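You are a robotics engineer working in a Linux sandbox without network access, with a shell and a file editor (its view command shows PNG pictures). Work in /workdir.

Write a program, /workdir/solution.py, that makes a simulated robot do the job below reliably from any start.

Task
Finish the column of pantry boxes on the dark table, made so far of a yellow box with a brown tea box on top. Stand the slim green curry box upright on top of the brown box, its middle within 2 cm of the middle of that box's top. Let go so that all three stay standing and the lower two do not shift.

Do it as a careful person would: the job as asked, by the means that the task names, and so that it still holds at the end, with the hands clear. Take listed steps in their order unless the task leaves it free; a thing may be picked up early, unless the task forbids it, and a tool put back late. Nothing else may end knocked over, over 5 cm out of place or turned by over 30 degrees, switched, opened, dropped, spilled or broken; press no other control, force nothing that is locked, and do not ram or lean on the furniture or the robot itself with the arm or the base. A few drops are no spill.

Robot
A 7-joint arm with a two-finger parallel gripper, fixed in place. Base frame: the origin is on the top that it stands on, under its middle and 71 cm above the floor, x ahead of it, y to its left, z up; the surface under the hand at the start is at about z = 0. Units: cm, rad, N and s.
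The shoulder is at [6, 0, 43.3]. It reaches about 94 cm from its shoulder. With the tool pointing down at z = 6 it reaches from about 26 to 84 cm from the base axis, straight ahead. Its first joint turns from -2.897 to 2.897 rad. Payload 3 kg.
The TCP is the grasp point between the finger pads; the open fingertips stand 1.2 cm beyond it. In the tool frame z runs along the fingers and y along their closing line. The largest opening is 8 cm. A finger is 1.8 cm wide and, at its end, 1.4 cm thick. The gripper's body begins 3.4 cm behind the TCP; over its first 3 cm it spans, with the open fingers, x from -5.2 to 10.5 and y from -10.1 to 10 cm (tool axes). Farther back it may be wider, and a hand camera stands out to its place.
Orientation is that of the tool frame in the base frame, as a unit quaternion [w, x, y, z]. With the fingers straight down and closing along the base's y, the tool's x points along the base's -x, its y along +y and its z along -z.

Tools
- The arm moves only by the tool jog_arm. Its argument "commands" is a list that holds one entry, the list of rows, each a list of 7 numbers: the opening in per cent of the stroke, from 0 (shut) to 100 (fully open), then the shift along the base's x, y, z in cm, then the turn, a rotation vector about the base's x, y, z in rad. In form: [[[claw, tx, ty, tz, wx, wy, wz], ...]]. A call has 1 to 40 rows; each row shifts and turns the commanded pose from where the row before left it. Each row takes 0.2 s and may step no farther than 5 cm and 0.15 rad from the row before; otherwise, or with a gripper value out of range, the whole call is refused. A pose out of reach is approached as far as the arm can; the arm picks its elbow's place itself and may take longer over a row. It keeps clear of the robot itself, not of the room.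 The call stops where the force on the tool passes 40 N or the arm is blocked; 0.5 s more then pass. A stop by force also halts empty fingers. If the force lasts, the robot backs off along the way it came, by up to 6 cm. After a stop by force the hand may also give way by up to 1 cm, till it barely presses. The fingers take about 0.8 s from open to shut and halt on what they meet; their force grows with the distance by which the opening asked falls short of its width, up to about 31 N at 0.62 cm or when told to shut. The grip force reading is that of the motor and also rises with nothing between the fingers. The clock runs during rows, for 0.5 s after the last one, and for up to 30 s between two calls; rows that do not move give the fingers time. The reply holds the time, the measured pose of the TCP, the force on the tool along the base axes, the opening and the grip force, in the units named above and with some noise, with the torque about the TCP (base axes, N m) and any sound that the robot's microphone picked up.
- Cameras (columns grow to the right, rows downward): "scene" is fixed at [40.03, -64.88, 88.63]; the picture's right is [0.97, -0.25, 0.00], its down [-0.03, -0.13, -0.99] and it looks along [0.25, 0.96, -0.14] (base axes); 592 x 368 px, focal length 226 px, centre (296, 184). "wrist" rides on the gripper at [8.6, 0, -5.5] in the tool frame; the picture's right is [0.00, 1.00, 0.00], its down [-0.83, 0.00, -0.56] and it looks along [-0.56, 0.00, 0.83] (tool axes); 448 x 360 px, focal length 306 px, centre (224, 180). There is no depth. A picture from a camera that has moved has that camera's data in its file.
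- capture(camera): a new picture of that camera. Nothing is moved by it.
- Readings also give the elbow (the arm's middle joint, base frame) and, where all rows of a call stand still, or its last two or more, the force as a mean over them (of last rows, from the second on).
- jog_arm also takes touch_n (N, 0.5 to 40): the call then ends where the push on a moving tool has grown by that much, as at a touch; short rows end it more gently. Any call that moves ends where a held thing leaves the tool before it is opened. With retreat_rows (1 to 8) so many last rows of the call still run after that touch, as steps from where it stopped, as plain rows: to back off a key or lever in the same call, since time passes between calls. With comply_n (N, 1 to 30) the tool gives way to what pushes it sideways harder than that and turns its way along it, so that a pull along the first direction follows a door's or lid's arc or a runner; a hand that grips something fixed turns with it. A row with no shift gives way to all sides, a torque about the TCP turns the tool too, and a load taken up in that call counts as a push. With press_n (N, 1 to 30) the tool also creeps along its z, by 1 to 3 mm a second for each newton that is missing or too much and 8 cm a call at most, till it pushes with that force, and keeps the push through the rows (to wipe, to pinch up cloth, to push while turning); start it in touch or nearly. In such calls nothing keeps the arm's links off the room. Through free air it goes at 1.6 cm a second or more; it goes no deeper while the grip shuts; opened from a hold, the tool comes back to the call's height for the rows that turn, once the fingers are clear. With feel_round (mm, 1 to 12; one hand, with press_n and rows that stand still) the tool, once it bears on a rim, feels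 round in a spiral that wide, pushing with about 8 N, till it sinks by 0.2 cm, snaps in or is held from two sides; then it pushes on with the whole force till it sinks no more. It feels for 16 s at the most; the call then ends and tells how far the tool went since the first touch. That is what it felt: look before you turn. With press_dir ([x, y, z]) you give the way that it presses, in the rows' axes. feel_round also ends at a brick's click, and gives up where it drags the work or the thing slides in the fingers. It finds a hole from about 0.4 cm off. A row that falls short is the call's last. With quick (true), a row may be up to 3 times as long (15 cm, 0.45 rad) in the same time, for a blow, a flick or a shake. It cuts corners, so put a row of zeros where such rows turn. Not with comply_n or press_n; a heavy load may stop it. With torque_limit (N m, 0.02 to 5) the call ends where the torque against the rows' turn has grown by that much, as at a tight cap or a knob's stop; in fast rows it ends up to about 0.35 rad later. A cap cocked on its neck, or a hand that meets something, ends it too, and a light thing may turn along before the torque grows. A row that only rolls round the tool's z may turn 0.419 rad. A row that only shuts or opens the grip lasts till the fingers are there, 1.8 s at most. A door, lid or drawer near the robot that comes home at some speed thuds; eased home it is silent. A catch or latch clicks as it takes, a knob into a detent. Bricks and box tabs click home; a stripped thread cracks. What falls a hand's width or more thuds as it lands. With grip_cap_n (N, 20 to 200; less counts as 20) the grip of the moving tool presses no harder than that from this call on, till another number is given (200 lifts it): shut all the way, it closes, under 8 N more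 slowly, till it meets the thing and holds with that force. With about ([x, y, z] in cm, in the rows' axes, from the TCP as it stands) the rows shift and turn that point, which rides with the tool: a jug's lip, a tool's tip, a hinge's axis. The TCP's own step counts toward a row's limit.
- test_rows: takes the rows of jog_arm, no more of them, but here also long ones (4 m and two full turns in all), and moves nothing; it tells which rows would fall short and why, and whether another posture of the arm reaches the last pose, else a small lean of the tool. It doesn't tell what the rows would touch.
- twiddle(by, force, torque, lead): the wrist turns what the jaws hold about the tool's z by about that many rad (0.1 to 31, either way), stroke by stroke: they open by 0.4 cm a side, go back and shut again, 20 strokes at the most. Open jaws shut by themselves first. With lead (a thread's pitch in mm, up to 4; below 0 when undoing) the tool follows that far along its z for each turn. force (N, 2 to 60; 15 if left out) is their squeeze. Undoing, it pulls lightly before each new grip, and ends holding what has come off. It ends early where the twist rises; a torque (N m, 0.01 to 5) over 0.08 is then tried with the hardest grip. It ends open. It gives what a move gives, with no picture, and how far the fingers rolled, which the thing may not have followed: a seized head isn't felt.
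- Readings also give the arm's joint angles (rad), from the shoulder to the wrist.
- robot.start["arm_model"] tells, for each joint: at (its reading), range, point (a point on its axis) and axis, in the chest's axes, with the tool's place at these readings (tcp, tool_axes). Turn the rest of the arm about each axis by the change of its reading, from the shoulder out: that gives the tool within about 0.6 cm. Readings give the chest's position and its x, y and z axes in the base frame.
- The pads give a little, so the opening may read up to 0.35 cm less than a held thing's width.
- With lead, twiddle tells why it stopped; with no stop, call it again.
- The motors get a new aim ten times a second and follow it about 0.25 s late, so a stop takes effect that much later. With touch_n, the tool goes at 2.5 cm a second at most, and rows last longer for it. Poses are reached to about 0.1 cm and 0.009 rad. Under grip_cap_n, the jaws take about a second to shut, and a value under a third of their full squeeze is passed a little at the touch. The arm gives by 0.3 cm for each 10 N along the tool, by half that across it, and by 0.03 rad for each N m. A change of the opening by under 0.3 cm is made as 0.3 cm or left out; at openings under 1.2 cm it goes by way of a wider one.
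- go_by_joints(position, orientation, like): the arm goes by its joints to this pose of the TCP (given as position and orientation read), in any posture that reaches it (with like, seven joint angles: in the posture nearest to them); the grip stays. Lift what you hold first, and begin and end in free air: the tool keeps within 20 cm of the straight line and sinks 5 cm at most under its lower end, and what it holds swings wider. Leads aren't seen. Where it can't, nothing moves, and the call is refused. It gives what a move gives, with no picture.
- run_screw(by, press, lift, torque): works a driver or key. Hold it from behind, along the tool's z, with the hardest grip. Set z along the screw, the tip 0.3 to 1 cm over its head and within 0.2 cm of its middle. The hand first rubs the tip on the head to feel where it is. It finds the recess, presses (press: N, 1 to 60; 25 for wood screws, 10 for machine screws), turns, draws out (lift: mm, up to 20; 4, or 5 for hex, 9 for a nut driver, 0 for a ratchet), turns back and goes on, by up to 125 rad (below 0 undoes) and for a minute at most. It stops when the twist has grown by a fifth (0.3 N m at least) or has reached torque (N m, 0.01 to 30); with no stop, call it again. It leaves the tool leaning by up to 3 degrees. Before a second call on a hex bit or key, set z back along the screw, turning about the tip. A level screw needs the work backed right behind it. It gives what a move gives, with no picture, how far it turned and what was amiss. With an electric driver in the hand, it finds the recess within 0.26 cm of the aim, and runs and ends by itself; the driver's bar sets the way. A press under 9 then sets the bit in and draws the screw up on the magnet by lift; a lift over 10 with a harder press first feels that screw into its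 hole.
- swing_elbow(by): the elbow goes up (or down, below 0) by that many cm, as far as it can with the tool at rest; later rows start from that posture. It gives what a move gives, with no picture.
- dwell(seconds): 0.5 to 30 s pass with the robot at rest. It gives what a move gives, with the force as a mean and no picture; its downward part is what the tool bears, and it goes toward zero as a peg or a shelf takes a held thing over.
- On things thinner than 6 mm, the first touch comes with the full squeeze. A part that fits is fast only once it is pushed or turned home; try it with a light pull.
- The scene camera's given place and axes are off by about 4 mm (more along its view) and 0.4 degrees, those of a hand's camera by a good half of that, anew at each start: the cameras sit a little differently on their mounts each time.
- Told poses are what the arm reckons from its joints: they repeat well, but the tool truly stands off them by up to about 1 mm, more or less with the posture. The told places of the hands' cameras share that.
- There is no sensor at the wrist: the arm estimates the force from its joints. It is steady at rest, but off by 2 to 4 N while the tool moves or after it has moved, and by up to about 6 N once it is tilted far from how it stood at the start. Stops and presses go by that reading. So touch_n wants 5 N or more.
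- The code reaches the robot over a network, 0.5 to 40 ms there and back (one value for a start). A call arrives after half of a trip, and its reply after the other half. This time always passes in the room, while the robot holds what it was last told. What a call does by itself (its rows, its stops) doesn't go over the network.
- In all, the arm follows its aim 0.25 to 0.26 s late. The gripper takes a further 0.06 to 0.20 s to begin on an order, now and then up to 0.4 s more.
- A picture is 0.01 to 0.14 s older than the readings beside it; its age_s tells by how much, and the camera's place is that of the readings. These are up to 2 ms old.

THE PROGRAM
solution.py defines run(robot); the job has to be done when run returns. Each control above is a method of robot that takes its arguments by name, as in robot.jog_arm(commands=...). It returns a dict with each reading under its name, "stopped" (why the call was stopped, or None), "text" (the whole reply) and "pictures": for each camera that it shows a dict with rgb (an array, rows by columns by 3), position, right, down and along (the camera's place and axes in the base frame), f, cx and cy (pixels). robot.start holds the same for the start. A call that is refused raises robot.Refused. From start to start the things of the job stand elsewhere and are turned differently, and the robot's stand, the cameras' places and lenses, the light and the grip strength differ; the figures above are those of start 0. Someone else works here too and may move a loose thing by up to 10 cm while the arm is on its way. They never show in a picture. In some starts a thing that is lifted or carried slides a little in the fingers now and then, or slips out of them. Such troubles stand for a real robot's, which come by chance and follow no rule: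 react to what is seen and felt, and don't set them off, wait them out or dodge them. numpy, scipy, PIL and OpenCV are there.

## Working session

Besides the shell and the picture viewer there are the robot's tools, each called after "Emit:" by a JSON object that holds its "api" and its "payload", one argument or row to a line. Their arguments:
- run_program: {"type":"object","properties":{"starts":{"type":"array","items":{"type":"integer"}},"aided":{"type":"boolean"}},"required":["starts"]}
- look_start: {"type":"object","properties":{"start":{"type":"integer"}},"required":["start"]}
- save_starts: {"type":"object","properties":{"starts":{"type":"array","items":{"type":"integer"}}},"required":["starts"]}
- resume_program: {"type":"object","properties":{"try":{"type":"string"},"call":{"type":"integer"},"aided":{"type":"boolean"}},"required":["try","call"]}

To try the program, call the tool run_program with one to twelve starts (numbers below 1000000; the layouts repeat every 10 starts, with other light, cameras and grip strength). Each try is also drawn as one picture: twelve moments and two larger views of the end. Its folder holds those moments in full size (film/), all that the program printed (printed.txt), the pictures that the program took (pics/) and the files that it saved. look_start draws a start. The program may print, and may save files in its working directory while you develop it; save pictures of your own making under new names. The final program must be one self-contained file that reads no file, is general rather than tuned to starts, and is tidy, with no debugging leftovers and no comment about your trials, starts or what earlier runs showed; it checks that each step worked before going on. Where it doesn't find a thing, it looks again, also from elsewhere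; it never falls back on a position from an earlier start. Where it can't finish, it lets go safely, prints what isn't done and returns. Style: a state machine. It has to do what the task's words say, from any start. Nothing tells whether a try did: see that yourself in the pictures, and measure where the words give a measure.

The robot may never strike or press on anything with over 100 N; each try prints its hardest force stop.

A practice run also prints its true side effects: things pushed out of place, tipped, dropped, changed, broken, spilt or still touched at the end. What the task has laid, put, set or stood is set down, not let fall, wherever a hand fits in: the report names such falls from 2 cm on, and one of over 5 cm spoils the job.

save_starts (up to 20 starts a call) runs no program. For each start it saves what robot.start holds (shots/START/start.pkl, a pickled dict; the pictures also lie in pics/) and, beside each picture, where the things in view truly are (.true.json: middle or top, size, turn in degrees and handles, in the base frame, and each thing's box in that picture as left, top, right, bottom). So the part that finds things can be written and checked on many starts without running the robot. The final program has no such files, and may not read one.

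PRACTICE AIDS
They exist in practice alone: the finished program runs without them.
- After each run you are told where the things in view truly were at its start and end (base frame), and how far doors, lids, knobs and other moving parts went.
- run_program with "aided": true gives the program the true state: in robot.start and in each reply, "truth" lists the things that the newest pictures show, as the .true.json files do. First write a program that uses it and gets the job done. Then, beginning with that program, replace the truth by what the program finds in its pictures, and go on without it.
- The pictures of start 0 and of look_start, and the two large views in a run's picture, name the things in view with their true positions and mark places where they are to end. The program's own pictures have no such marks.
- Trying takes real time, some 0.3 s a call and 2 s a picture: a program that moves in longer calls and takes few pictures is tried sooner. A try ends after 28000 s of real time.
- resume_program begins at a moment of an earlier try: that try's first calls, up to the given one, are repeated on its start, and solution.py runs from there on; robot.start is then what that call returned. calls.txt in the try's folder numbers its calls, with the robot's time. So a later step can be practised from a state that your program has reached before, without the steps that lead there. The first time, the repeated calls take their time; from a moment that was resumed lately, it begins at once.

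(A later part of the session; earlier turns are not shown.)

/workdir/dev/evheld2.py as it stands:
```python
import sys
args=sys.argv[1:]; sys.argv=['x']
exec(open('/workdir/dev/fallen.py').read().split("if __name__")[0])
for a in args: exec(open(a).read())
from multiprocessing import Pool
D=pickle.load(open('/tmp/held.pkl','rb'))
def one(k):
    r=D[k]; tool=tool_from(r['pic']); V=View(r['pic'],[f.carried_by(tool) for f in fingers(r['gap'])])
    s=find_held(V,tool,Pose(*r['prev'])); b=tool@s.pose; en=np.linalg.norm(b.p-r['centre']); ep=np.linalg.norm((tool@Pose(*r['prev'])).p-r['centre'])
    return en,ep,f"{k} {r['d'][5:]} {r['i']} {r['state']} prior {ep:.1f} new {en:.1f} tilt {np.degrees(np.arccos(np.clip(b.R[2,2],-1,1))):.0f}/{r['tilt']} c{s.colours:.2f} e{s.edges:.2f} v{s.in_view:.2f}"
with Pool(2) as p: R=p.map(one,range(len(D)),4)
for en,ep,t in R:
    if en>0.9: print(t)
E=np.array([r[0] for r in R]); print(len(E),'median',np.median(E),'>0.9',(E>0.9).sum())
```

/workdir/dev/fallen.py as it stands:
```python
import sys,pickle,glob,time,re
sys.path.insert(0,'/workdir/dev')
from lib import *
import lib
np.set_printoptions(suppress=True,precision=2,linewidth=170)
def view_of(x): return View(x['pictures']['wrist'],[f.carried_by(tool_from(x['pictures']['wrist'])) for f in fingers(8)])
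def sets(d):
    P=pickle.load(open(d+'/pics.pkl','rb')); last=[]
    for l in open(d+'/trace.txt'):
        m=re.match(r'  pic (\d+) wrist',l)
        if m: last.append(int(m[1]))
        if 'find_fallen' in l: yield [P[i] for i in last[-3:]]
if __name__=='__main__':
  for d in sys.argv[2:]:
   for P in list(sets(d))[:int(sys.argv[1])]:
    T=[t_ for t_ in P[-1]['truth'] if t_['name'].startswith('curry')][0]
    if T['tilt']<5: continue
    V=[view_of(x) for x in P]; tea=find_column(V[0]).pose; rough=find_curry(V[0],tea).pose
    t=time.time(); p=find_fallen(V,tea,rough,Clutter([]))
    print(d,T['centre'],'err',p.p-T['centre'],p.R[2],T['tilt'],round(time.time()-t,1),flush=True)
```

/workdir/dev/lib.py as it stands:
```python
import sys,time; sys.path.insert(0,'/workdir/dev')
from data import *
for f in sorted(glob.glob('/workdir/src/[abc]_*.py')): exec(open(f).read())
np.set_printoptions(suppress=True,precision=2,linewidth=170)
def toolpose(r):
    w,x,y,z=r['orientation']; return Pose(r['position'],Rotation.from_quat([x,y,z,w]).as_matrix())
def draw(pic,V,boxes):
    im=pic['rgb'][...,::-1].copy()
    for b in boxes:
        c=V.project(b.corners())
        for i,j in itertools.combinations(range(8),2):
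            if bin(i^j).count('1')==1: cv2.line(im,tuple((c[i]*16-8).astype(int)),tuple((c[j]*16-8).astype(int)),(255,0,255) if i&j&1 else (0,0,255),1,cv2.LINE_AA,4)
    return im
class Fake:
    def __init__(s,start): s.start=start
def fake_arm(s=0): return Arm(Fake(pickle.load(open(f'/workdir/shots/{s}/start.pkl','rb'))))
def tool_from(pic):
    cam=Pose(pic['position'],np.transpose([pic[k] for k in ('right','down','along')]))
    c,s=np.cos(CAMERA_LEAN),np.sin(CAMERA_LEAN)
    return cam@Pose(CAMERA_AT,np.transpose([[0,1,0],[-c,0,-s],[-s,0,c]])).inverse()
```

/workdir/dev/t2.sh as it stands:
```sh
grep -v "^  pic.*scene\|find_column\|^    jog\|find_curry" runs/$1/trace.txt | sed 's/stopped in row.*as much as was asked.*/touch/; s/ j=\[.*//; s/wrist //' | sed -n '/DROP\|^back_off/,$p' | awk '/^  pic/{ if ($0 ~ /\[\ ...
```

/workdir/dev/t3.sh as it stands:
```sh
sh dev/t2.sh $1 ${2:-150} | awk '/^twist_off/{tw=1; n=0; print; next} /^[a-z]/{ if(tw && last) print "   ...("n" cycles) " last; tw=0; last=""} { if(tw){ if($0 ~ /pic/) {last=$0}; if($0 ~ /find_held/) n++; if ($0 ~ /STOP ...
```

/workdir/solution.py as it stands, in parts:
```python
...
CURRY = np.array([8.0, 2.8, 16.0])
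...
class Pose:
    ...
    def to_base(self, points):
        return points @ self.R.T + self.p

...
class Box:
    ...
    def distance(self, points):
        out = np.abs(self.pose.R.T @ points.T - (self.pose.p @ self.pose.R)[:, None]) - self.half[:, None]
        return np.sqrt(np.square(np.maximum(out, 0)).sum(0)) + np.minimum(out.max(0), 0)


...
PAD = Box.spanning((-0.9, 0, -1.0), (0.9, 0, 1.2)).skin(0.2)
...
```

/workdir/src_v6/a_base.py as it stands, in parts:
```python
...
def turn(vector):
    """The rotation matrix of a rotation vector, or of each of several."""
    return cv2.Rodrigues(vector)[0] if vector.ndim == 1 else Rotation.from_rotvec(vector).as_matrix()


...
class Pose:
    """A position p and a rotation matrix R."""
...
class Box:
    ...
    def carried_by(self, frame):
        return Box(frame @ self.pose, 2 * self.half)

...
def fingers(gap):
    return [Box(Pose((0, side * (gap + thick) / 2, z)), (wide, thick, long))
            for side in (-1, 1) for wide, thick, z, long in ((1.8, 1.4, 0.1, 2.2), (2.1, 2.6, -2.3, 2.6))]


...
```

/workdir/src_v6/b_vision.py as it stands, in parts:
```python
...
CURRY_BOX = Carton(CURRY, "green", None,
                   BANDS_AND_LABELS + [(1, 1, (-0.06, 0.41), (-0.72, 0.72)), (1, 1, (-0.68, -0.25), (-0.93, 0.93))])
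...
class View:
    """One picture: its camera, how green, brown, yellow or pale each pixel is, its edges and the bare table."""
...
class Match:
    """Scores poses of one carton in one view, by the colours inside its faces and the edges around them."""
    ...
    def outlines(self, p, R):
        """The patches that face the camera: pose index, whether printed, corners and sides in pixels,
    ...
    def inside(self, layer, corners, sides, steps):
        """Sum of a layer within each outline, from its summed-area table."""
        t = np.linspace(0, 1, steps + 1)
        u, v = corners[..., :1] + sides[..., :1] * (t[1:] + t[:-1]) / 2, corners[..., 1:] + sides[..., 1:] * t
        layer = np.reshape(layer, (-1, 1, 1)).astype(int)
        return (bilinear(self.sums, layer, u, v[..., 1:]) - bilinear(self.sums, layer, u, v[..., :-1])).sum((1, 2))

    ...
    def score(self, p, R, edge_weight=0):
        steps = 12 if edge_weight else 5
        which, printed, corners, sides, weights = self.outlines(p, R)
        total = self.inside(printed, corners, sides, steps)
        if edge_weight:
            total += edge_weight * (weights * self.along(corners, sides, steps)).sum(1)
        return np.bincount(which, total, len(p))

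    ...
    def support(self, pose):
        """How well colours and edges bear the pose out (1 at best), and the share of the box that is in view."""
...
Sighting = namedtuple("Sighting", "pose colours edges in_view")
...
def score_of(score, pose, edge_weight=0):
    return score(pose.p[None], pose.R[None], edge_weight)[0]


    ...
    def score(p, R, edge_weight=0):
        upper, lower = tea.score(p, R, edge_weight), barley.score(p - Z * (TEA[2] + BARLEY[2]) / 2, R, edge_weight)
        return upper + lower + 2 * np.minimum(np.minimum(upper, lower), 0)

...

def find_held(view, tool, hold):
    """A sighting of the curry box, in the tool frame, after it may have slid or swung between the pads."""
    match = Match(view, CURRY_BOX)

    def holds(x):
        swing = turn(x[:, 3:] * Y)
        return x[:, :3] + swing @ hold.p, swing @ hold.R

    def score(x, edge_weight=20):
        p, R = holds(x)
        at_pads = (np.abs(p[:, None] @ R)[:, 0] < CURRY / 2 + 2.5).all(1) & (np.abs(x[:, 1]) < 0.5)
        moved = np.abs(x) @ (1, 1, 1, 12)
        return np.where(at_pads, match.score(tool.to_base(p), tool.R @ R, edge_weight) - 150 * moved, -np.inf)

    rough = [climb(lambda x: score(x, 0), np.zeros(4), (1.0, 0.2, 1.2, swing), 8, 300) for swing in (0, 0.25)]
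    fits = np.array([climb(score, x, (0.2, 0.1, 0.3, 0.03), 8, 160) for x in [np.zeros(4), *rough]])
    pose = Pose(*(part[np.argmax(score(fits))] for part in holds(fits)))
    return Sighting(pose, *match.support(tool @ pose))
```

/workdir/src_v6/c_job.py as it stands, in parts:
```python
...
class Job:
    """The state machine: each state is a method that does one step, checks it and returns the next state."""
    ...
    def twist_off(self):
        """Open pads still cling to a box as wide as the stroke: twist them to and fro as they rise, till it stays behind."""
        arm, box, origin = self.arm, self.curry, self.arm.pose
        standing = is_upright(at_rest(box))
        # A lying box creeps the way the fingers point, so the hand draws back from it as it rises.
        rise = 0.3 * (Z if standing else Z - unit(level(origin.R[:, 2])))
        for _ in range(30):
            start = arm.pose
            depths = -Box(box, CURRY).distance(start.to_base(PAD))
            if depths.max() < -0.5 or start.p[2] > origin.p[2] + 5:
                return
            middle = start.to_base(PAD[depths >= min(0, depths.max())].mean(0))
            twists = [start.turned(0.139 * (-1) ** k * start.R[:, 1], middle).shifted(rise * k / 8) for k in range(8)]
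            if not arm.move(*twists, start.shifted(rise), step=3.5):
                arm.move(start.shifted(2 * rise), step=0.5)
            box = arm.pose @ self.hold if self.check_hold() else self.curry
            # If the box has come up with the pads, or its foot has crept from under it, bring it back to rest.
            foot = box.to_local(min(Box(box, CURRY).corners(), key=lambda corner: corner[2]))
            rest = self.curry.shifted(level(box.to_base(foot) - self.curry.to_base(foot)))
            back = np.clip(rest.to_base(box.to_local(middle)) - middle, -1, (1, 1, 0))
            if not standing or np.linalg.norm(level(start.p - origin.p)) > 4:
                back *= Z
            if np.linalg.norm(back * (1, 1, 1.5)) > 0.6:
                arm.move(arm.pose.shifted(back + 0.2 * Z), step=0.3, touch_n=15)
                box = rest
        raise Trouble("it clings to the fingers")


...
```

View /tmp/m.png

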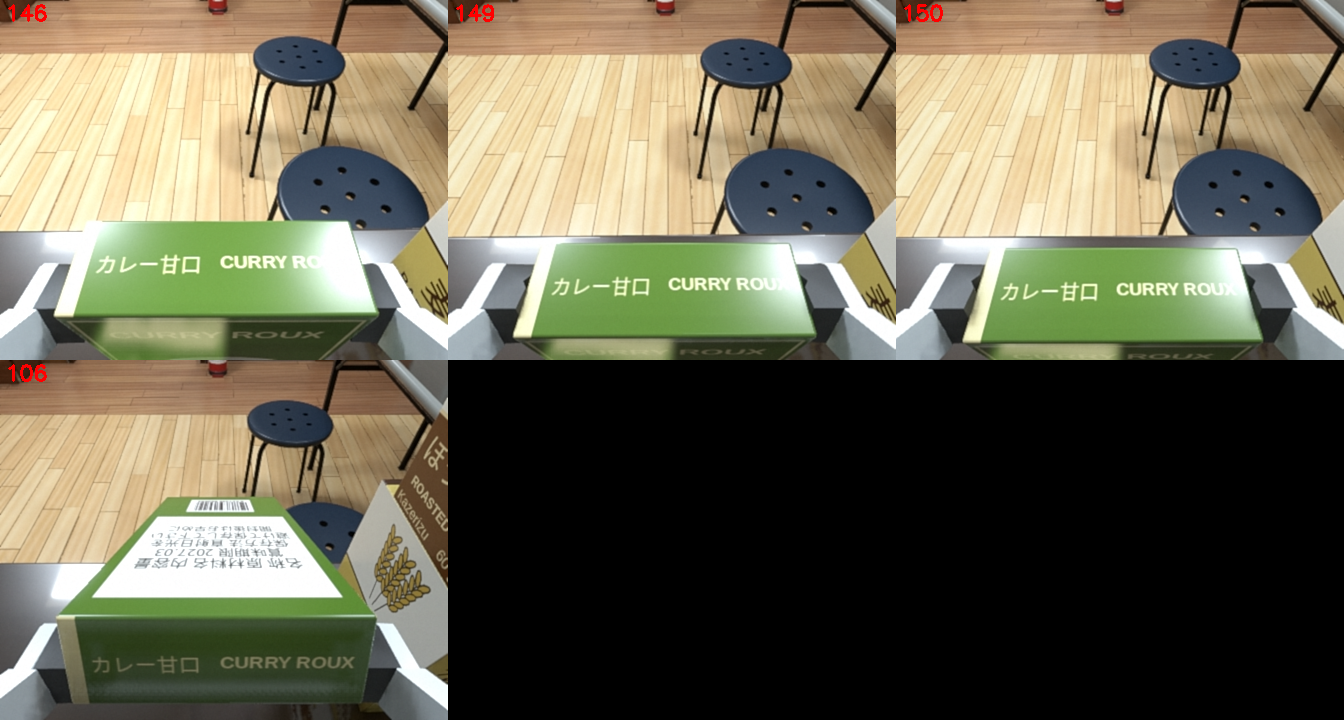

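```bash
cd /workdir; cat dev/mkheld.py; python - <<'E'
import re
p='/workdir/src/b_vision.py'; s=open(p).read()
old=s[s.index("    pose = Pose(*(part[np.argmax(score(fits))] for part in holds(fits)))"):]
new='''    sightings = [Sighting(Pose(p, R), *match.support(tool @ Pose(p, R))) for p, R in zip(*holds(fits))]
    return sightings[np.argmax(score(fits) * [max(seen.colours, 0.01) ** 2 for seen in sightings])]
'''
s=s.replace(old,new); open(p,'w').write(s)
E
tail -8 src/b_vision.py; ls -la /tmp/held.pkl
```

```text
import sys
args=sys.argv[1:]; sys.argv=['x']
exec(open('/workdir/dev/fallen.py').read().split("if __name__")[0])
D=[]
for d in args:
    P=pickle.load(open(d+'/pics.pkl','rb')); L=open(d+'/trace.txt').read().split('\n'); prev=None; gap=8; state=''
    items=[]
    for j,l in enumerate(L):
        if l.startswith('take'): prev=None
        m=re.match(r'(\w+) t=.*gap=([\d.]+)',l)
        if m: state=m[1]
        if m and m[1] in('lift','twist_off'): gap=float(m[2])
        m=re.search(r'find_held \[(.*?)\] rot\[(.*?)\]',l)
        if not m: continue
        i=int([re.match(r'  pic (\d+)',x) for x in L[:j] if x.startswith('  pic')][-1][1]); x=P[i]
        T=[t for t in x.get('truth',[]) if t['name'].startswith('curry')]
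        if not T: continue
        T=T[0]; tool=tool_from(x['pictures']['wrist']); old=Pose(np.array(m[1].split(),float),turn(np.radians(np.array(m[2].split(),float))))
        eo=np.linalg.norm((tool@old).p-T['centre'])
        if prev is not None and Box(Pose(T['centre']),(0,0,0)).distance(tool.p[None])[0]<11:
            D.append(dict(d=d,i=i,pic=x['pictures']['wrist'],gap=gap,prev=(prev.p,prev.R),centre=T['centre'],tilt=T['tilt'],eo=eo,state=state))
        if eo<0.8: prev=old
pickle.dump(D,open('/tmp/held.pkl','wb')); print(len(D))
        at_pads = (np.abs(p[:, None] @ R)[:, 0] < CURRY / 2 + 2.5).all(1) & (np.abs(x[:, 1]) < 0.5)
        moved = np.abs(x) @ (1, 1, 1, 12)
        return np.where(at_pads, match.score(tool.to_base(p), tool.R @ R, edge_weight) - 150 * moved, -np.inf)

    rough = [climb(lambda x: score(x, 0), np.zeros(4), (1.0, 0.2, 1.2, swing), 8, 300) for swing in (0, 0.25)]
    fits = np.array([climb(score, x, (0.2, 0.1, 0.3, 0.03), 8, 160) for x in [np.zeros(4), *rough]])
    sightings = [Sighting(Pose(p, R), *match.support(tool @ Pose(p, R))) for p, R in zip(*holds(fits))]
    return sightings[np.argmax(score(fits) * [max(seen.colours, 0.01) ** 2 for seen in sightings])]
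-rw-r--r-- 1 agent agent 85749811 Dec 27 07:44 /tmp/held.pkl
```

```bash
cd /workdir; cp /tmp/held.pkl /tmp/held_old.pkl; python dev/mkheld.py runs/073_start130 runs/072_start153; python - <<'E'
import pickle
a=pickle.load(open('/tmp/held.pkl','rb'))+pickle.load(open('/tmp/held_old.pkl','rb')); pickle.dump(a,open('/tmp/held.pkl','wb')); print(len(a))
E
time OMP_NUM_THREADS=1 python dev/evheld2.py
```

```text
74
251
156 071_start144 44 twist_off prior 2.4 new 2.8 tilt 123/99 c0.55 e0.21 v0.48
157 071_start144 45 twist_off prior 3.1 new 1.0 tilt 89/96 c0.50 e0.40 v1.00
158 071_start144 46 twist_off prior 3.0 new 1.0 tilt 98/96 c0.51 e0.31 v0.96
182 071_start148 59 twist_off prior 1.2 new 1.0 tilt 90/90 c0.81 e0.49 v0.92
184 071_start148 61 twist_off prior 2.1 new 1.6 tilt 91/90 c0.70 e0.48 v0.91
185 071_start148 62 twist_off prior 2.6 new 1.7 tilt 91/90 c0.71 e0.49 v0.92
186 071_start148 63 twist_off prior 3.1 new 1.8 tilt 91/90 c0.69 e0.47 v0.93
187 071_start148 64 twist_off prior 3.8 new 2.3 tilt 91/90 c0.59 e0.45 v0.93
188 071_start148 65 twist_off prior 3.9 new 4.1 tilt 56/90 c0.67 e0.23 v0.63
203 071_start150 57 lift prior 0.2 new 2.6 tilt 109/90 c0.82 e0.29 v0.46
204 071_start150 58 put_back prior 0.3 new 2.7 tilt 110/90 c0.83 e0.29 v0.44
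207 071_start150 79 lift prior 0.5 new 3.2 tilt 113/90 c0.81 e0.27 v0.42
208 071_start150 80 put_back prior 0.5 new 3.2 tilt 113/90 c0.79 e0.27 v0.42
232 070_start137 43 lift prior 0.4 new 1.3 tilt 0/0 c0.88 e0.38 v0.61
234 070_start137 46 put_back prior 0.7 new 1.3 tilt 1/0 c0.89 e0.38 v0.61
235 070_start137 47 put_back prior 0.4 new 1.1 tilt 1/0 c0.88 e0.39 v0.63
251 median 0.33264055978438456 >0.9 16
real	1m30.099s
user	2m47.138s
sys	0m4.520s
```

```bash
cd /workdir; cat > dev/evheld3.py <<'E'
import sys
sys.argv=['x']
exec(open('/workdir/dev/fallen.py').read().split("if __name__")[0])
src=open('/workdir/src/b_vision.py').read(); src=src[src.index('def find_held'):]
src=src[:src.index('    return sightings[')]+"    return sightings, score(fits), score(fits,0), fits, match\n"
exec(src)
from multiprocessing import Pool
D=pickle.load(open('/tmp/held.pkl','rb'))
def one(k):
    r=D[k]; tool=tool_from(r['pic']); V=View(r['pic'],[f.carried_by(tool) for f in fingers(r['gap'])])
    S,s,s0,fits,m=find_held(V,tool,Pose(*r['prev'])); out=[]
    for j in range(3):
        b=tool@S[j].pose
        _,printed,corners,sides,w=m.outlines(b.p[None],b.R[None]); seen=m.inside(2,corners,sides,12)
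        out.append((np.linalg.norm(b.p-r['centre']),s[j],s0[j],S[j].colours,S[j].edges,seen[printed].sum(),seen[~printed].sum(),np.abs(fits[j])@(1,1,1,12)))
    return out
with Pool(2) as p: R=np.array(p.map(one,range(len(D)),4))
np.save('/tmp/cand.npy',R)
E
OMP_NUM_THREADS=1 python dev/evheld3.py; python - <<'E'
import numpy as np
np.set_printoptions(suppress=True,precision=2,linewidth=170)
R=np.load('/tmp/cand.npy'); err,s,s0,c,e,lab,area,mv=R.transpose(2,0,1); n=np.arange(len(R))
def rep(name,v):
    x=err[n,np.argmax(v,1)]; print(name,(x>0.9).sum(),[(int(k),round(float(x[k]),1)) for k in n[x>1.9]])
rep('oracle',-err); rep('s',s); rep('s*c',s*c); rep('s*sqrt c',s*np.sqrt(np.maximum(c,0))); rep('s*e',s*e); rep('s*c*e',s*c*e); rep('s*sqrt(c*e)',s*np.sqrt(np.maximum(c*e,0))); rep('s-lab',s-0.4*lab); rep('s*(c+e)',s*(c+e))
for k in n[(err[n,np.argmax(s,1)]>1.9)|(n==203)|(n==207)]: print(k);print(R[k])
E
```

```text
oracle 9 [(187, 2.3), (188, 2.3)]
s 13 [(156, 2.8), (187, 2.3), (188, 2.3)]
s*c 15 [(156, 2.8), (187, 2.3), (188, 2.3), (203, 2.6), (204, 2.7), (208, 3.2)]
s*sqrt c 13 [(156, 2.8), (187, 2.3), (188, 2.3)]
s*e 12 [(187, 2.3), (188, 2.3)]
s*c*e 12 [(156, 2.8), (187, 2.3), (188, 2.3)]
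s*sqrt(c*e) 13 [(156, 2.8), (187, 2.3), (188, 2.3)]
s-lab 13 [(187, 2.3), (188, 2.3)]
s*(c+e) 13 [(156, 2.8), (187, 2.3), (188, 2.3)]
156
[[    1.45 18924.33  7636.06     0.29     0.41 11816.87 34500.72     1.8 ]
 [    1.4  19016.88  7621.55     0.29     0.4  11754.34 34579.7      1.89]
 [    2.83 20472.78 10675.82     0.55     0.21 19564.69 33917.06     9.71]]
187
[[    2.9  29908.45 16802.43     0.49     0.42  3663.7  36911.77     1.88]
 [    2.35 30700.24 17903.62     0.59     0.45  3485.2  32960.29     2.91]
 [    3.75 27595.97 18570.17     0.62     0.25 11141.84 38299.37     7.95]]
188
[[    3.04 29112.28 16358.76     0.48     0.41  3710.73 37107.76     1.83]
 [    2.29 30201.61 17519.63     0.6      0.45  3505.15 31914.07     3.17]
 [    4.09 26865.88 18590.5      0.67     0.23 13421.8  38140.26    10.46]]
203
[[    0.31 40114.3  25437.04     0.75     0.45  4127.34 36411.69     0.63]
 [    0.31 40108.83 25447.75     0.75     0.45  4150.05 36412.68     0.63]
 [    2.6  38046.87 25955.63     0.82     0.29  6276.81 36230.63     4.5 ]]
207
[[    0.34 40745.42 24808.36     0.74     0.48  7297.13 38259.06     0.38]
 [    0.35 40755.25 24818.84     0.74     0.48  7281.45 38252.04     0.36]
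 [    3.16 37048.19 25238.32     0.81     0.27 10291.73 38577.78     5.87]]
```

```bash
cd /workdir; python - <<'E'
import numpy as np,pickle
np.set_printoptions(suppress=True,precision=2,linewidth=170)
R=np.load('/tmp/cand.npy'); D=pickle.load(open('/tmp/held.pkl','rb'))
for k,r in enumerate(D):
    if '073' in r['d'] and r['i'] in (106,148,149,150): print(k,r['i'],r['gap']); print(R[k])
print([ (k,r['d'][5:],r['i']) for k,r in enumerate(D) if R[k,np.argmax(R[k,:,1]),7]>3])
E
```

```text
44 106 8.0
[[    5.09 32763.69 19877.21     0.55     0.4   2841.16 38828.32     3.1 ]
 [    5.29 32413.04 21111.33     0.54     0.38  2488.41 42118.86     4.49]
 [    0.34 52213.63 28017.14     0.76     0.72 16341.85 50514.01    13.87]]
62 148 8.0
[[    0.41 35013.96 23640.18     0.74     0.38   844.98 32603.02     0.63]
 [    0.34 34989.44 24029.59     0.75     0.37   641.7  32736.55     0.58]
 [    0.32 34997.37 24020.99     0.75     0.37   645.64 32699.66     0.64]]
63 149 8.0
[[    0.47 31505.98 21409.07     0.74     0.35   432.19 29411.92     1.07]
 [    0.47 31596.18 21394.66     0.74     0.35   423.84 29335.84     1.09]
 [    0.47 31559.31 21429.       0.74     0.35   408.29 29362.99     1.07]]
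64 150 8.0
[[    0.38 31121.04 21148.13     0.77     0.35   404.87 27982.17     0.36]
 [    0.39 31122.17 21205.31     0.77     0.35   376.83 28021.18     0.34]
 [    0.42 31108.34 21275.76     0.77     0.34   336.37 28057.78     0.3 ]]
[(44, '073_start130', 106), (91, '069_start130', 40), (118, '069_start124', 13), (156, '071_start144', 44), (157, '071_start144', 45), (158, '071_start144', 46), (188, '071_start148', 65), (189, '071_start148', 66), (190, '071_start148', 67), (191, '071_start148', 68), (192, '071_start148', 69), (229, '070_start137', 5), (248, '070_start140', 31)]
```

```bash
cd /workdir; cat > /tmp/w.py <<'E'
import sys
sys.argv=['x']
exec(open('/workdir/dev/fallen.py').read().split("if __name__")[0])
D=pickle.load(open('/tmp/held.pkl','rb')); r=D[64]
tool=tool_from(r['pic']); V=View(r['pic'],[f.carried_by(tool) for f in fingers(r['gap'])]); m=Match(V,CURRY_BOX)
for p,rv in (((-0.95,-0.19,6.15),(-115,115,-23)),((-6.57,-0.2,2.48),(-82,82,-60)),((-6.75,-0.2,2.55),(-82,82,-60))):
    b=tool@Pose(p,turn(np.radians(rv))); print(score_of(m.score,b,20),score_of(m.score,b,0),m.support(b))
E
python /tmp/w.py
```

```text
32298.267681876147 23780.446532113197 (np.float64(0.5756978400050957), np.float64(0.2469346588996809), np.float64(0.8423297964233504))
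28552.28873888862 21283.201149429653 (np.float64(0.7448786812335343), np.float64(0.24795584003754204), np.float64(0.7591235341807488))
30651.18508223334 21031.13276025286 (np.float64(0.7576935970802172), np.float64(0.33866302887320826), np.float64(0.7650823970531242))
```

```bash
cd /workdir; python - <<'E'
p='/workdir/src/b_vision.py'; s=open(p).read()
s=s.replace("score(fits) * [max(seen.colours, 0.01) ** 2 for seen in sightings]","score(fits) * [seen.edges for seen in sightings]")
open(p,'w').write(s)
p='/workdir/src/c_job.py'; s=open(p).read()
old='''            depths = -Box(box, CURRY).distance(start.to_base(PAD))
            if depths.max() < -0.5 or start.p[2] > origin.p[2] + 5:
                return
'''
new='''            depths, rest_depths = (-Box(pose, CURRY).distance(start.to_base(PAD)) for pose in (box, self.curry))
            if max(depths.max(), rest_depths.max()) < -0.5 or start.p[2] > origin.p[2] + 5:
                return
'''
assert old in s
s=s.replace(old,new); open(p,'w').write(s)
E
cat > dev/cap2.py <<'E'


_survey0 = Job.survey
def _capped_survey(self):
    if self.arm.reading["clock"] > 420:
        print("DEV: time cap"); return None
    return _survey0(self)
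_capped_survey.__name__ = "survey"
Job.survey = _capped_survey
E
cat src/[abc]_*.py dev/trace.py dev/cap2.py > solution.py
```

```text
(no output)
```

Emit:
{"api": "run_program", "payload": {
  "starts": [156,157,158,159,160,161,162,163,164,165,166,167],
  "aided": true
}}

```text
start 156: the program ran to its end; ended at 47 s after 31 calls; force stops 0; side effects: none; picture: runs/074_start156/film.png
truly, at the start (base frame, cm): curry roux box middle [18.8, 60.9, 8.0], turned 180.0 degrees; roasted tea box middle [30.0, 50.0, 21.0], turned 180.0 degrees
truly, at the end (base frame, cm): curry roux box middle [30.2, 49.9, 35.0], turned -180.0 degrees; roasted tea box middle [30.0, 50.0, 21.0], turned -180.0 degrees
truly, parts that move: dumpling press leaf turns from 0 (shut) to 180 (open) degrees: -0 at the start, -0 to -0 on the way, -0 at the end; rice cooker start key slides from 0 (shut) to 2 (open) mm: -0 at the start, -0 to -0 on the way, -0 at the end
Done: the curry box stands on the brown box, 0.3 cm from the middle of its top.

start 157: the program ran to its end; ended at 60 s after 36 calls; force stops 0; side effects: none; picture: runs/074_start157/film.png
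truly, at the start (base frame, cm): curry roux box middle [25.5, 61.5, 8.0], turned 180.0 degrees; roasted tea box middle [25.0, 50.0, 21.0], turned 180.0 degrees; hot water unlock key middle [-21.2, 70.8, 24.3], slid to -0.0 (shut 0.0, open 0.2); rice cooker start key middle [-18.6, 45.2, 16.8], slid to -0.0 (shut 0.0, open 0.2); hot water key middle [-21.2, 75.2, 24.3], slid to -0.0 (shut 0.0, open 0.2); rice cooker cancel key middle [-18.6, 34.8, 16.8], slid to -0.0 (shut 0.0, open 0.2); hot water pot lid middle [-34.3, 73.0, 25.5], turned to -0.0 degrees (shut 0.0, open 85.0); rice cooker lid middle [-31.9, 40.0, 18.4], turned to -0.0 degrees (shut 0.0, open 88.0)
truly, at the end (base frame, cm): curry roux box middle [25.2, 50.1, 35.0], turned 179.0 degrees; roasted tea box middle [25.0, 50.0, 21.0], turned 180.0 degrees
truly, parts that move: hot water unlock key slides from 0 (shut) to 2 (open) mm: -0 at the start, -0 to -0 on the way, -0 at the end; rice cooker start key slides from 0 (shut) to 2 (open) mm: -0 at the start, -0 to -0 on the way, -0 at the end; hot water key slides from 0 (shut) to 2 (open) mm: -0 at the start, -0 to -0 on the way, -0 at the end; rice cooker cancel key slides from 0 (shut) to 2 (open) mm: -0 at the start, -0 to -0 on the way, -0 at the end; hot water pot lid turns from 0 (shut) to 85 (open) degrees: -0 at the start, -0 to -0 on the way, -0 at the end; rice cooker lid turns from 0 (shut) to 88 (open) degrees: -0 at the start, -0 to -0 on the way, -0 at the end; dumpling press leaf turns from 0 (shut) to 180 (open) degrees: -0 at the start, -0 to -0 on the way, -0 at the end
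Done: the curry box stands on the brown box, 0.3 cm from the middle of its top.

start 158: the program ran to its end; ended at 51 s after 31 calls; force stops 0; side effects: none; picture: runs/074_start158/film.png
truly, at the start (base frame, cm): curry roux box middle [21.8, 68.7, 8.0], turned 180.0 degrees; roasted tea box middle [30.0, 50.0, 21.0], turned 180.0 degrees
truly, at the end (base frame, cm): curry roux box middle [30.1, 50.0, 35.0], turned 180.0 degrees; roasted tea box middle [30.0, 50.0, 21.0], turned 180.0 degrees
truly, parts that move: hot water unlock key slides from 0 (shut) to 2 (open) mm: -0 at the start, -0 to -0 on the way, -0 at the end; hot water key slides from 0 (shut) to 2 (open) mm: -0 at the start, -0 to -0 on the way, -0 at the end; dumpling press leaf turns from 0 (shut) to 180 (open) degrees: -0 at the start, -0 to -0 on the way, -0 at the end
Done: the curry box stands on the brown box, 0.2 cm from the middle of its top.

start 159: the program ran to its end; ended at 49 s after 31 calls; force stops 0; side effects: none; picture: runs/074_start159/film.png
truly, at the start (base frame, cm): curry roux box middle [31.1, 68.0, 8.0], turned 180.0 degrees; roasted tea box middle [30.0, 50.0, 21.0], turned 180.0 degrees
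truly, at the end (base frame, cm): curry roux box middle [29.9, 50.1, 35.0], turned 180.0 degrees; roasted tea box middle [30.0, 50.0, 21.0], turned 180.0 degrees
truly, parts that move: dumpling press leaf turns from 0 (shut) to 180 (open) degrees: -0 at the start, -0 to -0 on the way, -0 at the end
Done: the curry box stands on the brown box, 0.3 cm from the middle of its top.

start 160: the program ran to its end; ended at 486 s after 263 calls; force stops 0; side effects: curry tipped; picture: runs/074_start160/film.png
truly, at the start (base frame, cm): curry roux box middle [12.0, 65.2, 8.0], turned 180.0 degrees; roasted tea box middle [25.0, 50.0, 21.0], turned 180.0 degrees
truly, at the end (base frame, cm): curry roux box middle [18.5, 67.2, 1.4], turned -89.0 degrees; roasted tea box middle [25.0, 50.0, 21.0], turned 180.0 degrees; barley tea box middle [25.0, 50.0, 7.5], turned 180.0 degrees; dumpling press middle [1.7, 77.0, 0.9], turned 90.0 degrees; dumpling press leaf middle [-3.7, 77.0, 1.1], turned to -0.0 degrees (shut 0.0, open 180.0); cooked rice portion middle [-12.0, 64.0, 2.5], turned 90.0 degrees; matcha bowl middle [-2.0, 92.0, 3.6], turned 90.0 degrees; soy sauce dish middle [-12.0, 64.0, 0.9], turned 90.0 degrees
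truly, parts that move: dumpling press leaf turns from 0 (shut) to 180 (open) degrees: -0 at the start, -0 to -0 on the way, -0 at the end; rice cooker start key slides from 0 (shut) to 2 (open) mm: -0 at the start, -0 to -0 on the way, -0 at the end; rice cooker cancel key slides from 0 (shut) to 2 (open) mm: -0 at the start, -0 to -0 on the way, -0 at the end
The curry box slipped out of the fingers.
The curry box is not where it was seen before.
The curry box slipped out of the fingers.
The curry box slipped out of the fingers.
DEV: time cap

start 161: the program ran to its end; ended at 50 s after 31 calls; force stops 0; side effects: none; picture: runs/074_start161/film.png
truly, at the start (base frame, cm): curry roux box middle [21.9, 56.7, 8.0], turned 180.0 degrees; roasted tea box middle [30.0, 50.0, 21.0], turned 180.0 degrees
truly, at the end (base frame, cm): curry roux box middle [30.2, 49.9, 35.0], turned 179.0 degrees; roasted tea box middle [30.0, 50.0, 21.0], turned 180.0 degrees
truly, parts that move: rice cooker start key slides from 0 (shut) to 2 (open) mm: -0 at the start, -0 to -0 on the way, -0 at the end; dumpling press leaf turns from 0 (shut) to 180 (open) degrees: -0 at the start, -0 to -0 on the way, -0 at the end; rice cooker cancel key slides from 0 (shut) to 2 (open) mm: -0 at the start, -0 to -0 on the way, -0 at the end
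Done: the curry box stands on the brown box, 0.1 cm from the middle of its top.

start 162: the program ran to its end; ended at 95 s after 61 calls; force stops 0; side effects: none; picture: runs/074_start162/film.png
truly, at the start (base frame, cm): curry roux box middle [26.1, 74.9, 8.0], turned 180.0 degrees; roasted tea box middle [30.0, 50.0, 21.0], turned 180.0 degrees; hot water unlock key middle [-16.2, 70.8, 24.3], slid to -0.0 (shut 0.0, open 0.2); rice cooker start key middle [-13.6, 45.2, 16.8], slid to -0.0 (shut 0.0, open 0.2); hot water key middle [-16.2, 75.2, 24.3], slid to -0.0 (shut 0.0, open 0.2)
truly, at the end (base frame, cm): curry roux box middle [30.0, 50.1, 35.0], turned -180.0 degrees; roasted tea box middle [30.0, 50.0, 21.0], turned -180.0 degrees
truly, parts that move: hot water unlock key slides from 0 (shut) to 2 (open) mm: -0 at the start, -0 to -0 on the way, -0 at the end; rice cooker start key slides from 0 (shut) to 2 (open) mm: -0 at the start, -0 to -0 on the way, -0 at the end; hot water key slides from 0 (shut) to 2 (open) mm: -0 at the start, -0 to -0 on the way, -0 at the end; dumpling press leaf turns from 0 (shut) to 180 (open) degrees: -0 at the start, -0 to -0 on the way, -0 at the end
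The curry box has slid in the fingers.
Done: the curry box stands on the brown box, 0.2 cm from the middle of its top.

start 163: the program ran to its end; ended at 51 s after 31 calls; force stops 0; side effects: none; picture: runs/074_start163/film.png
truly, at the start (base frame, cm): curry roux box middle [22.7, 62.3, 8.0], turned 180.0 degrees; roasted tea box middle [30.0, 50.0, 21.0], turned 180.0 degrees
truly, at the end (base frame, cm): curry roux box middle [30.2, 49.9, 35.0], turned 179.0 degrees; roasted tea box middle [30.1, 50.1, 21.0], turned 180.0 degrees
truly, parts that move: hot water unlock key slides from 0 (shut) to 2 (open) mm: -0 at the start, -0 to -0 on the way, -0 at the end; hot water key slides from 0 (shut) to 2 (open) mm: -0 at the start, -0 to -0 on the way, -0 at the end; dumpling press leaf turns from 0 (shut) to 180 (open) degrees: -0 at the start, -0 to -0 on the way, -0 at the end; rice cooker start key slides from 0 (shut) to 2 (open) mm: -0 at the start, -0 to -0 on the way, -0 at the end
Done: the curry box stands on the brown box, 0.3 cm from the middle of its top.

start 164: the program ran to its end; ended at 49 s after 31 calls; force stops 0; side effects: none; picture: runs/074_start164/film.png
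truly, at the start (base frame, cm): curry roux box middle [19.5, 64.5, 8.0], turned 180.0 degrees; roasted tea box middle [30.0, 50.0, 21.0], turned 180.0 degrees
truly, at the end (base frame, cm): curry roux box middle [30.0, 49.9, 35.0], turned 180.0 degrees; roasted tea box middle [30.0, 50.0, 21.0], turned 180.0 degrees
truly, parts that move: dumpling press leaf turns from 0 (shut) to 180 (open) degrees: -0 at the start, -0 to -0 on the way, -0 at the end; rice cooker cancel key slides from 0 (shut) to 2 (open) mm: -0 at the start, -0 to -0 on the way, -0 at the end
Done: the curry box stands on the brown box, 0.3 cm from the middle of its top.

start 165: the program ran to its end; ended at 103 s after 70 calls; force stops 0; side effects: none; picture: runs/074_start165/film.png
truly, at the start (base frame, cm): curry roux box middle [18.6, 67.2, 8.0], turned 180.0 degrees; roasted tea box middle [25.0, 50.0, 21.0], turned 180.0 degrees; rice cooker cancel key middle [-18.6, 34.8, 16.8], slid to -0.0 (shut 0.0, open 0.2); rice cooker start key middle [-18.6, 45.2, 16.8], slid to -0.0 (shut 0.0, open 0.2); rice cooker lid middle [-31.9, 40.0, 18.4], turned to -0.0 degrees (shut 0.0, open 88.0); measuring jug middle [-5.0, 31.8, 6.0], turned 90.0 degrees
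truly, at the end (base frame, cm): curry roux box middle [25.1, 49.9, 35.0], turned 180.0 degrees; roasted tea box middle [25.0, 50.0, 21.0], turned 180.0 degrees
truly, parts that move: rice cooker cancel key slides from 0 (shut) to 2 (open) mm: -0 at the start, -0 to -0 on the way, -0 at the end; rice cooker start key slides from 0 (shut) to 2 (open) mm: -0 at the start, -0 to -0 on the way, -0 at the end; rice cooker lid turns from 0 (shut) to 88 (open) degrees: -0 at the start, -0 to -0 on the way, -0 at the end; hot water unlock key slides from 0 (shut) to 2 (open) mm: -0 at the start, -0 to -0 on the way, -0 at the end; hot water key slides from 0 (shut) to 2 (open) mm: -0 at the start, -0 to -0 on the way, -0 at the end; dumpling press leaf turns from 0 (shut) to 180 (open) degrees: -0 at the start, -0 to -0 on the way, -0 at the end
The curry box has slid in the fingers.
Done: the curry box stands on the brown box, 0.1 cm from the middle of its top.

start 166: the program ran to its end; ended at 49 s after 31 calls; force stops 0; side effects: none; picture: runs/074_start166/film.png
truly, at the start (base frame, cm): curry roux box middle [18.8, 60.9, 8.0], turned 180.0 degrees; roasted tea box middle [30.0, 50.0, 21.0], turned 180.0 degrees
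truly, at the end (base frame, cm): curry roux box middle [30.1, 50.1, 35.0], turned -180.0 degrees; roasted tea box middle [30.0, 50.0, 21.0], turned 180.0 degrees
truly, parts that move: rice cooker start key slides from 0 (shut) to 2 (open) mm: -0 at the start, -0 to -0 on the way, -0 at the end; dumpling press leaf turns from 0 (shut) to 180 (open) degrees: -0 at the start, -0 to -0 on the way, -0 at the end
Done: the curry box stands on the brown box, 0.1 cm from the middle of its top.

start 167: the program ran to its end; ended at 60 s after 37 calls; force stops 0; side effects: none; picture: runs/074_start167/film.png
truly, at the start (base frame, cm): curry roux box middle [25.5, 61.5, 8.0], turned 180.0 degrees; roasted tea box middle [25.0, 50.0, 21.0], turned 180.0 degrees
truly, at the end (base frame, cm): curry roux box middle [26.0, 49.9, 35.0], turned 179.0 degrees; roasted tea box middle [25.0, 50.0, 21.0], turned 180.0 degrees
truly, parts that move: dumpling press leaf turns from 0 (shut) to 180 (open) degrees: -0 at the start, -0 to -0 on the way, -0 at the end
Done: the curry box stands on the brown box, 1.2 cm from the middle of its top.
```

```bash
cd /workdir; sh dev/t3.sh 074_start160 | head -90; grep -B3 -A3 "left the tool" runs/074_start160/trace.txt | head -12 | cut -c1-200; echo; sed -n '/^take/,$p' runs/074_start167/trace.txt | cut -c1-150
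```

```text
back_off t=30.8 tcp=[22.31 53.66 45. ] gap=0.0
survey t=33.6 tcp=[22.34 53.64 50.97] gap=7.99
 pic 7 ['[20.4, 65.8, 1.4] yaw-178.0 tilt90']
 find_fallen [20.37 65.8 1.4 ] top[-0.03 1. 0. ] front[ 0. 0. -1.]
approach t=47.9 tcp=[27.19 63.95 49.06] gap=7.99
 PLAN (([ 0. , -0.69, -0.56]), ([ 0. , 0.97, -0.26]), ([-0.9, -4. , 1.2]), 'goal', ([16. , 66. , 1.4]), ([0.85, 0.53, 0. ]), ([ 0., 0., -1.]), 9.0, ([
edge_in t=72.4 tcp=[20.5 66.53 7.35] gap=7.99
 pic 12 ['[20.1, 65.8, 1.4] yaw-178.0 tilt90']
take t=100.9 tcp=[19.54 65.25 2.16] gap=7.99
 pic 13 ['[19.5, 65.8, 1.4] yaw-179.0 tilt90']
 find_held [-0.79 0.03 0.8 ] rot[ 80. -80. -61.] c0.89 e0.55 v0.75
 pic 14 ['[19.4, 66.2, 4.3] yaw-179.0 tilt90']
 find_held [-0.77 0.03 0.78] rot[ 80. -80. -61.] c0.90 e0.55 v0.75
turn_over t=104.4 tcp=[19.33 65.65 5.03] gap=7.99
 pic 15 ['[16.1, 66.0, 5.7] yaw122.0 tilt90']
 find_held [-0.84 0. 1.24] rot[ 80. -80. -62.] c0.85 e0.53 v0.78
 pic 16 ['[16.1, 66.1, 2.9] yaw122.0 tilt90']
 find_held [-0.86 0.01 1.21] rot[ 80. -80. -62.] c0.84 e0.53 v0.77
 pic 17 ['[16.2, 66.1, 1.4] yaw122.0 tilt90']
 find_held [-0.85 0. 1.23] rot[ 80. -80. -62.] c0.85 e0.55 v0.78
twist_off t=118.2 tcp=[15.6 65.72 2.53] gap=7.99
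   ...(6 cycles)  pic 23 ['[16.0, 66.0, 1.4] yaw122.0 tilt90']
survey t=149.2 tcp=[18.13 67.43 36.09] gap=7.99
 find_fallen [16.02 65.99 1.4 ] top[0.85 0.53 0. ] front[ 0. 0. -1.]
approach t=167.5 tcp=[22.95 64.55 49.03] gap=7.99
 PLAN (([-0. , -0.69, 6.24]), ([-0. , 0.97, -0.26]), ([ 0.9, -4. , 1.2]), 'goal', ([22., 66., 8.]), ([0., 0., 1.]), ([ 1., -0., 0.]), 16.0, ([ 1.27, 0
 pic 29 ['[22.8, 70.7, 1.4] yaw122.0 tilt90']
survey t=185.3 tcp=[22.57 70.05 36. ] gap=7.99
 find_fallen [22.78 70.67 1.4 ] top[ 0.85 0.53 -0. ] front[-0. 0. -1.]
approach t=200.6 tcp=[29.6 68.61 48.99] gap=7.99
 PLAN (([ 0. , -0.69, -2.84]), ([0. , 0.97, 0.26]), ([-0.9, -4. , 1.2]), 'goal', ([22. , 66. , 1.4]), ([-1. , -0.03, 0. ]), ([ 0., 0., -1.]), 16.0, ([
edge_in t=239.0 tcp=[19.09 68.58 7.37] gap=7.99
 pic 36 ['[22.9, 70.5, 1.4] yaw123.0 tilt90']
take t=269.1 tcp=[21.11 68.77 2.23] gap=7.99
 pic 37 ['[23.3, 70.2, 1.4] yaw124.0 tilt90']
 find_held [ 2.23 -0.03 1.71] rot[58. 58. 76.] c0.85 e0.40 v0.59
 pic 38 ['[23.2, 70.5, 4.0] yaw124.0 tilt90']
 find_held [ 2.21 -0.02 1.71] rot[58. 58. 76.] c0.86 e0.40 v0.59
turn_over t=272.7 tcp=[21.01 69.11 4.76] gap=7.99
 pic 39 ['[22.0, 66.0, 6.2] yaw-88.0 tilt90']
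 find_held [ 2.24 -0.02 1.7 ] rot[58. 58. 76.] c0.61 e0.39 v0.59
 pic 40 ['[22.2, 66.0, 2.9] yaw-88.0 tilt90']
 find_held [2.25 0.02 1.7 ] rot[58. 58. 76.] c0.65 e0.39 v0.59
 pic 41 ['[22.1, 66.1, 1.4] yaw-88.0 tilt90']
 find_held [2.26 0. 1.73] rot[58. 58. 76.] c0.64 e0.39 v0.59
twist_off t=292.3 tcp=[24.61 66.07 2.16] gap=7.99
   ...(8 cycles)  pic 48 ['[21.8, 66.2, 1.4] yaw-89.0 tilt90']
survey t=333.8 tcp=[28.38 66.37 35.92] gap=7.99
 find_fallen [21.8 66.13 1.4 ] top[-1. -0.02 -0. ] front[ 0. -0. -1.]
approach t=352.2 tcp=[28.62 64.11 48.98] gap=7.99
 PLAN (([-0. , -0.69, 6.24]), ([-0. , 0.97, -0.26]), ([ 0.9, -4. , 1.2]), 'goal', ([22., 66., 8.]), ([0., 0., 1.]), ([ 1., -0., 0.]), 16.0, ([ 1.53, 0
edge_in t=371.0 tcp=[14. 66.06 7.47] gap=7.99
 pic 56 ['[21.9, 66.4, 1.4] yaw-90.0 tilt90']
take t=399.6 tcp=[15.5 67.02 2.23] gap=7.99
 pic 57 ['[22.0, 66.7, 1.4] yaw-93.0 tilt90']
 find_held [-6.09 0.03 2.76] rot[81. 80. 61.] c0.90 e0.53 v0.87
 pic 58 ['[21.9, 67.1, 4.2] yaw-93.0 tilt90']
 find_held [-6.14 -0.01 2.76] rot[80. 80. 61.] c0.90 e0.54 v0.87
turn_over t=403.3 tcp=[15.38 67.41 5.01] gap=7.99
 STOP [15.48 67.23 11.84] F=[-0.2, 0.7, 2.2] stopped in row 4: the held thing left the tool; the commanded pose is now the measured one
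back_off t=405.2 tcp=[15.48 67.23 11.84] gap=0.14
survey t=409.2 tcp=[15.47 67.24 35.99] gap=7.99
 pic 60 ['[21.7, 67.1, 1.4] yaw-93.0 tilt90']
 find_fallen [21.76 67.07 1.4 ] top[-1. 0.06 -0. ] front[ 0. -0. -1.]
approach t=428.6 tcp=[28.59 65.05 48.99] gap=7.99
 PLAN (([-0. , -0.69, 6.24]), ([-0. , 0.97, -0.26]), ([ 0.9, -4. , 1.2]), 'goal', ([22., 66., 8.]), ([0., 0., 1.]), ([ 1., -0., 0.]), 16.0, ([ 1.53, 0
edge_in t=447.1 tcp=[14. 67.5 7.34] gap=7.99
 pic 65 ['[21.8, 67.4, 1.4] yaw-95.0 tilt90']
take t=476.1 tcp=[15.48 68.49 2.09] gap=7.99
 pic 66 ['[22.1, 67.7, 1.4] yaw-97.0 tilt90']
 find_held [-6.23 0.02 2.61] rot[80. 80. 62.] c0.90 e0.52 v0.85
 pic 67 ['[22.0, 68.1, 4.4] yaw-97.0 tilt90']
 find_held [-6.28 0.02 2.6 ] rot[80. 80. 62.] c0.85 e0.53 v0.84
turn_over t=479.2 tcp=[15.43 68.84 5.02] gap=7.99
 STOP [15.53 68.5 18.18] F=[-0.6, -0.5, 1.5] stopped in row 8: the held thing left the tool; the commanded pose is now the measured one
back_off t=482.1 tcp=[15.53 68.5 18.18] gap=6.19
  pic 5 wrist ['[11.7, 65.6, 11.0] yaw180.0 tilt0']
   find_held [-0.28 -0.02  5.58] rot[180.  -0.   0.] c0.95 e0.58 v0.62
carry t=25.8 tcp=[11.87 65.6  16.26] gap=2.81 j=[ 1.44  0.71  0.04  1.77 -0.05  0.67 -1.61]
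   STOP [22.31 53.66 45.  ] F=[0.4, 0.6, 1.0] stopped in row 20: the held thing left the tool; the commanded pose is now the measured one
back_off t=30.8 tcp=[22.31 53.66 45.  ] gap=0.0 j=[ 1.22  0.02  0.06  1.99 -0.01  1.12 -1.85]
survey t=33.6 tcp=[22.34 53.64 50.97] gap=7.99 j=[ 1.21 -0.01  0.07  1.87 -0.01  1.27 -1.85]
  pic 6 scene ['[20.4, 65.8, 1.4] yaw-178.0 tilt90']
--
  pic 58 wrist ['[21.9, 67.1, 4.2] yaw-93.0 tilt90']
   find_held [-6.14 -0.01  2.76] rot[80. 80. 61.] c0.90 e0.54 v0.87
turn_over t=403.3 tcp=[15.38 67.41  5.01] gap=7.99 j=[ 1.59  1.02 -0.14  1.54 -0.25  0.6   1.78]
   STOP [15.48 67.23 11.84] F=[-0.2, 0.7, 2.2] stopped in row 4: the held thing left the tool; the commanded pose is now the measured one

take t=26.2 tcp=[27.7  61.79 14.74] gap=7.99 j=[0.92 1.12 0.12 1.16 0.73 1.56 0.73]
  pic 4 wrist ['[25.5, 61.7, 8.0] yaw180.0 tilt0']
   find_held [-4.23  0.23  5.74] rot[-157.   -0.  -88.] c0.94 e0.58 v0.95
lift t=27.7 tcp=[27.71 61.77 14.72] gap=2.77 j=[0.92 1.13 0.12 1.16 0.73 1.56 0.73]
  pic 5 wrist ['[25.5, 62.2, 11.0] yaw180.0 tilt0']
   find_held [-4.19  0.23  5.76] rot[-157.   -0.  -88.] c0.94 e0.57 v0.95
carry t=29.8 tcp=[27.73 62.21 17.74] gap=2.77 j=[0.92 1.07 0.13 1.18 0.73 1.58 0.76]
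  pic 6 wrist ['[25.4, 49.1, 39.3] yaw179.0 tilt2']
   find_held [-4.16  0.23  5.78] rot[-157.   -0.  -87.] c0.93 e0.60 v0.96
   find_column [26.54 47.32 21.  ] rot[ 0.  0. 13.] c0.00 e0.35 v0.00
  pic 7 wrist ['[31.8, 58.1, 39.3] yaw179.0 tilt2']
   find_held [-4.19  0.24  5.78] rot[-157.   -0.  -87.] c0.93 e0.59 v0.95
   find_column [24.92 50.13 21.  ] rot[ 0.  0. -1.] c0.90 e0.69 v0.86
place t=38.7 tcp=[33.86 58.04 46.08] gap=2.77 j=[0.81 0.71 0.1  1.1  0.76 1.96 0.99]
  pic 8 wrist ['[25.6, 49.9, 39.4] yaw179.0 tilt2']
   find_held [-4.16  0.23  5.84] rot[-158.   -0.  -87.] c0.94 e0.58 v0.95
  pic 9 wrist ['[25.7, 49.9, 36.0] yaw179.0 tilt3']
   find_held [-4.14  0.24  5.8 ] rot[-158.   -0.  -87.] c0.94 e0.58 v0.95
   STOP [27.66 49.83 41.98] F=[0.7, 1.3, 0.1] stopped in row 10: the force on the tool changed by as much as was asked; the commanded pose now lies on
  pic 10 wrist ['[25.7, 49.9, 35.2] yaw179.0 tilt2']
   find_held [-4.2   0.23  5.8 ] rot[-157.   -0.  -88.] c0.94 e0.58 v0.95
release t=48.5 tcp=[27.66 49.83 41.98] gap=2.77 j=[0.8  0.35 0.09 1.74 0.72 1.74 0.79]
verify t=53.5 tcp=[32.31 49.7  48.91] gap=7.96 j=[0.74 0.4  0.09 1.5  0.72 1.93 0.87]
  pic 11 wrist ['[26.0, 49.9, 35.0] yaw179.0 tilt0']
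   follow_curry [25.69 49.76 35.  ] rot[  0.   0. 178.] c0.56 e0.66 v0.88
   find_curry [25.77 49.62 35.  ] rot[ 0.  0. -1.] c0.91 e0.77 v0.87
   find_column [24.58 49.68 21.  ] rot[0. 0. 0.] c0.56 e0.68 v0.55
```

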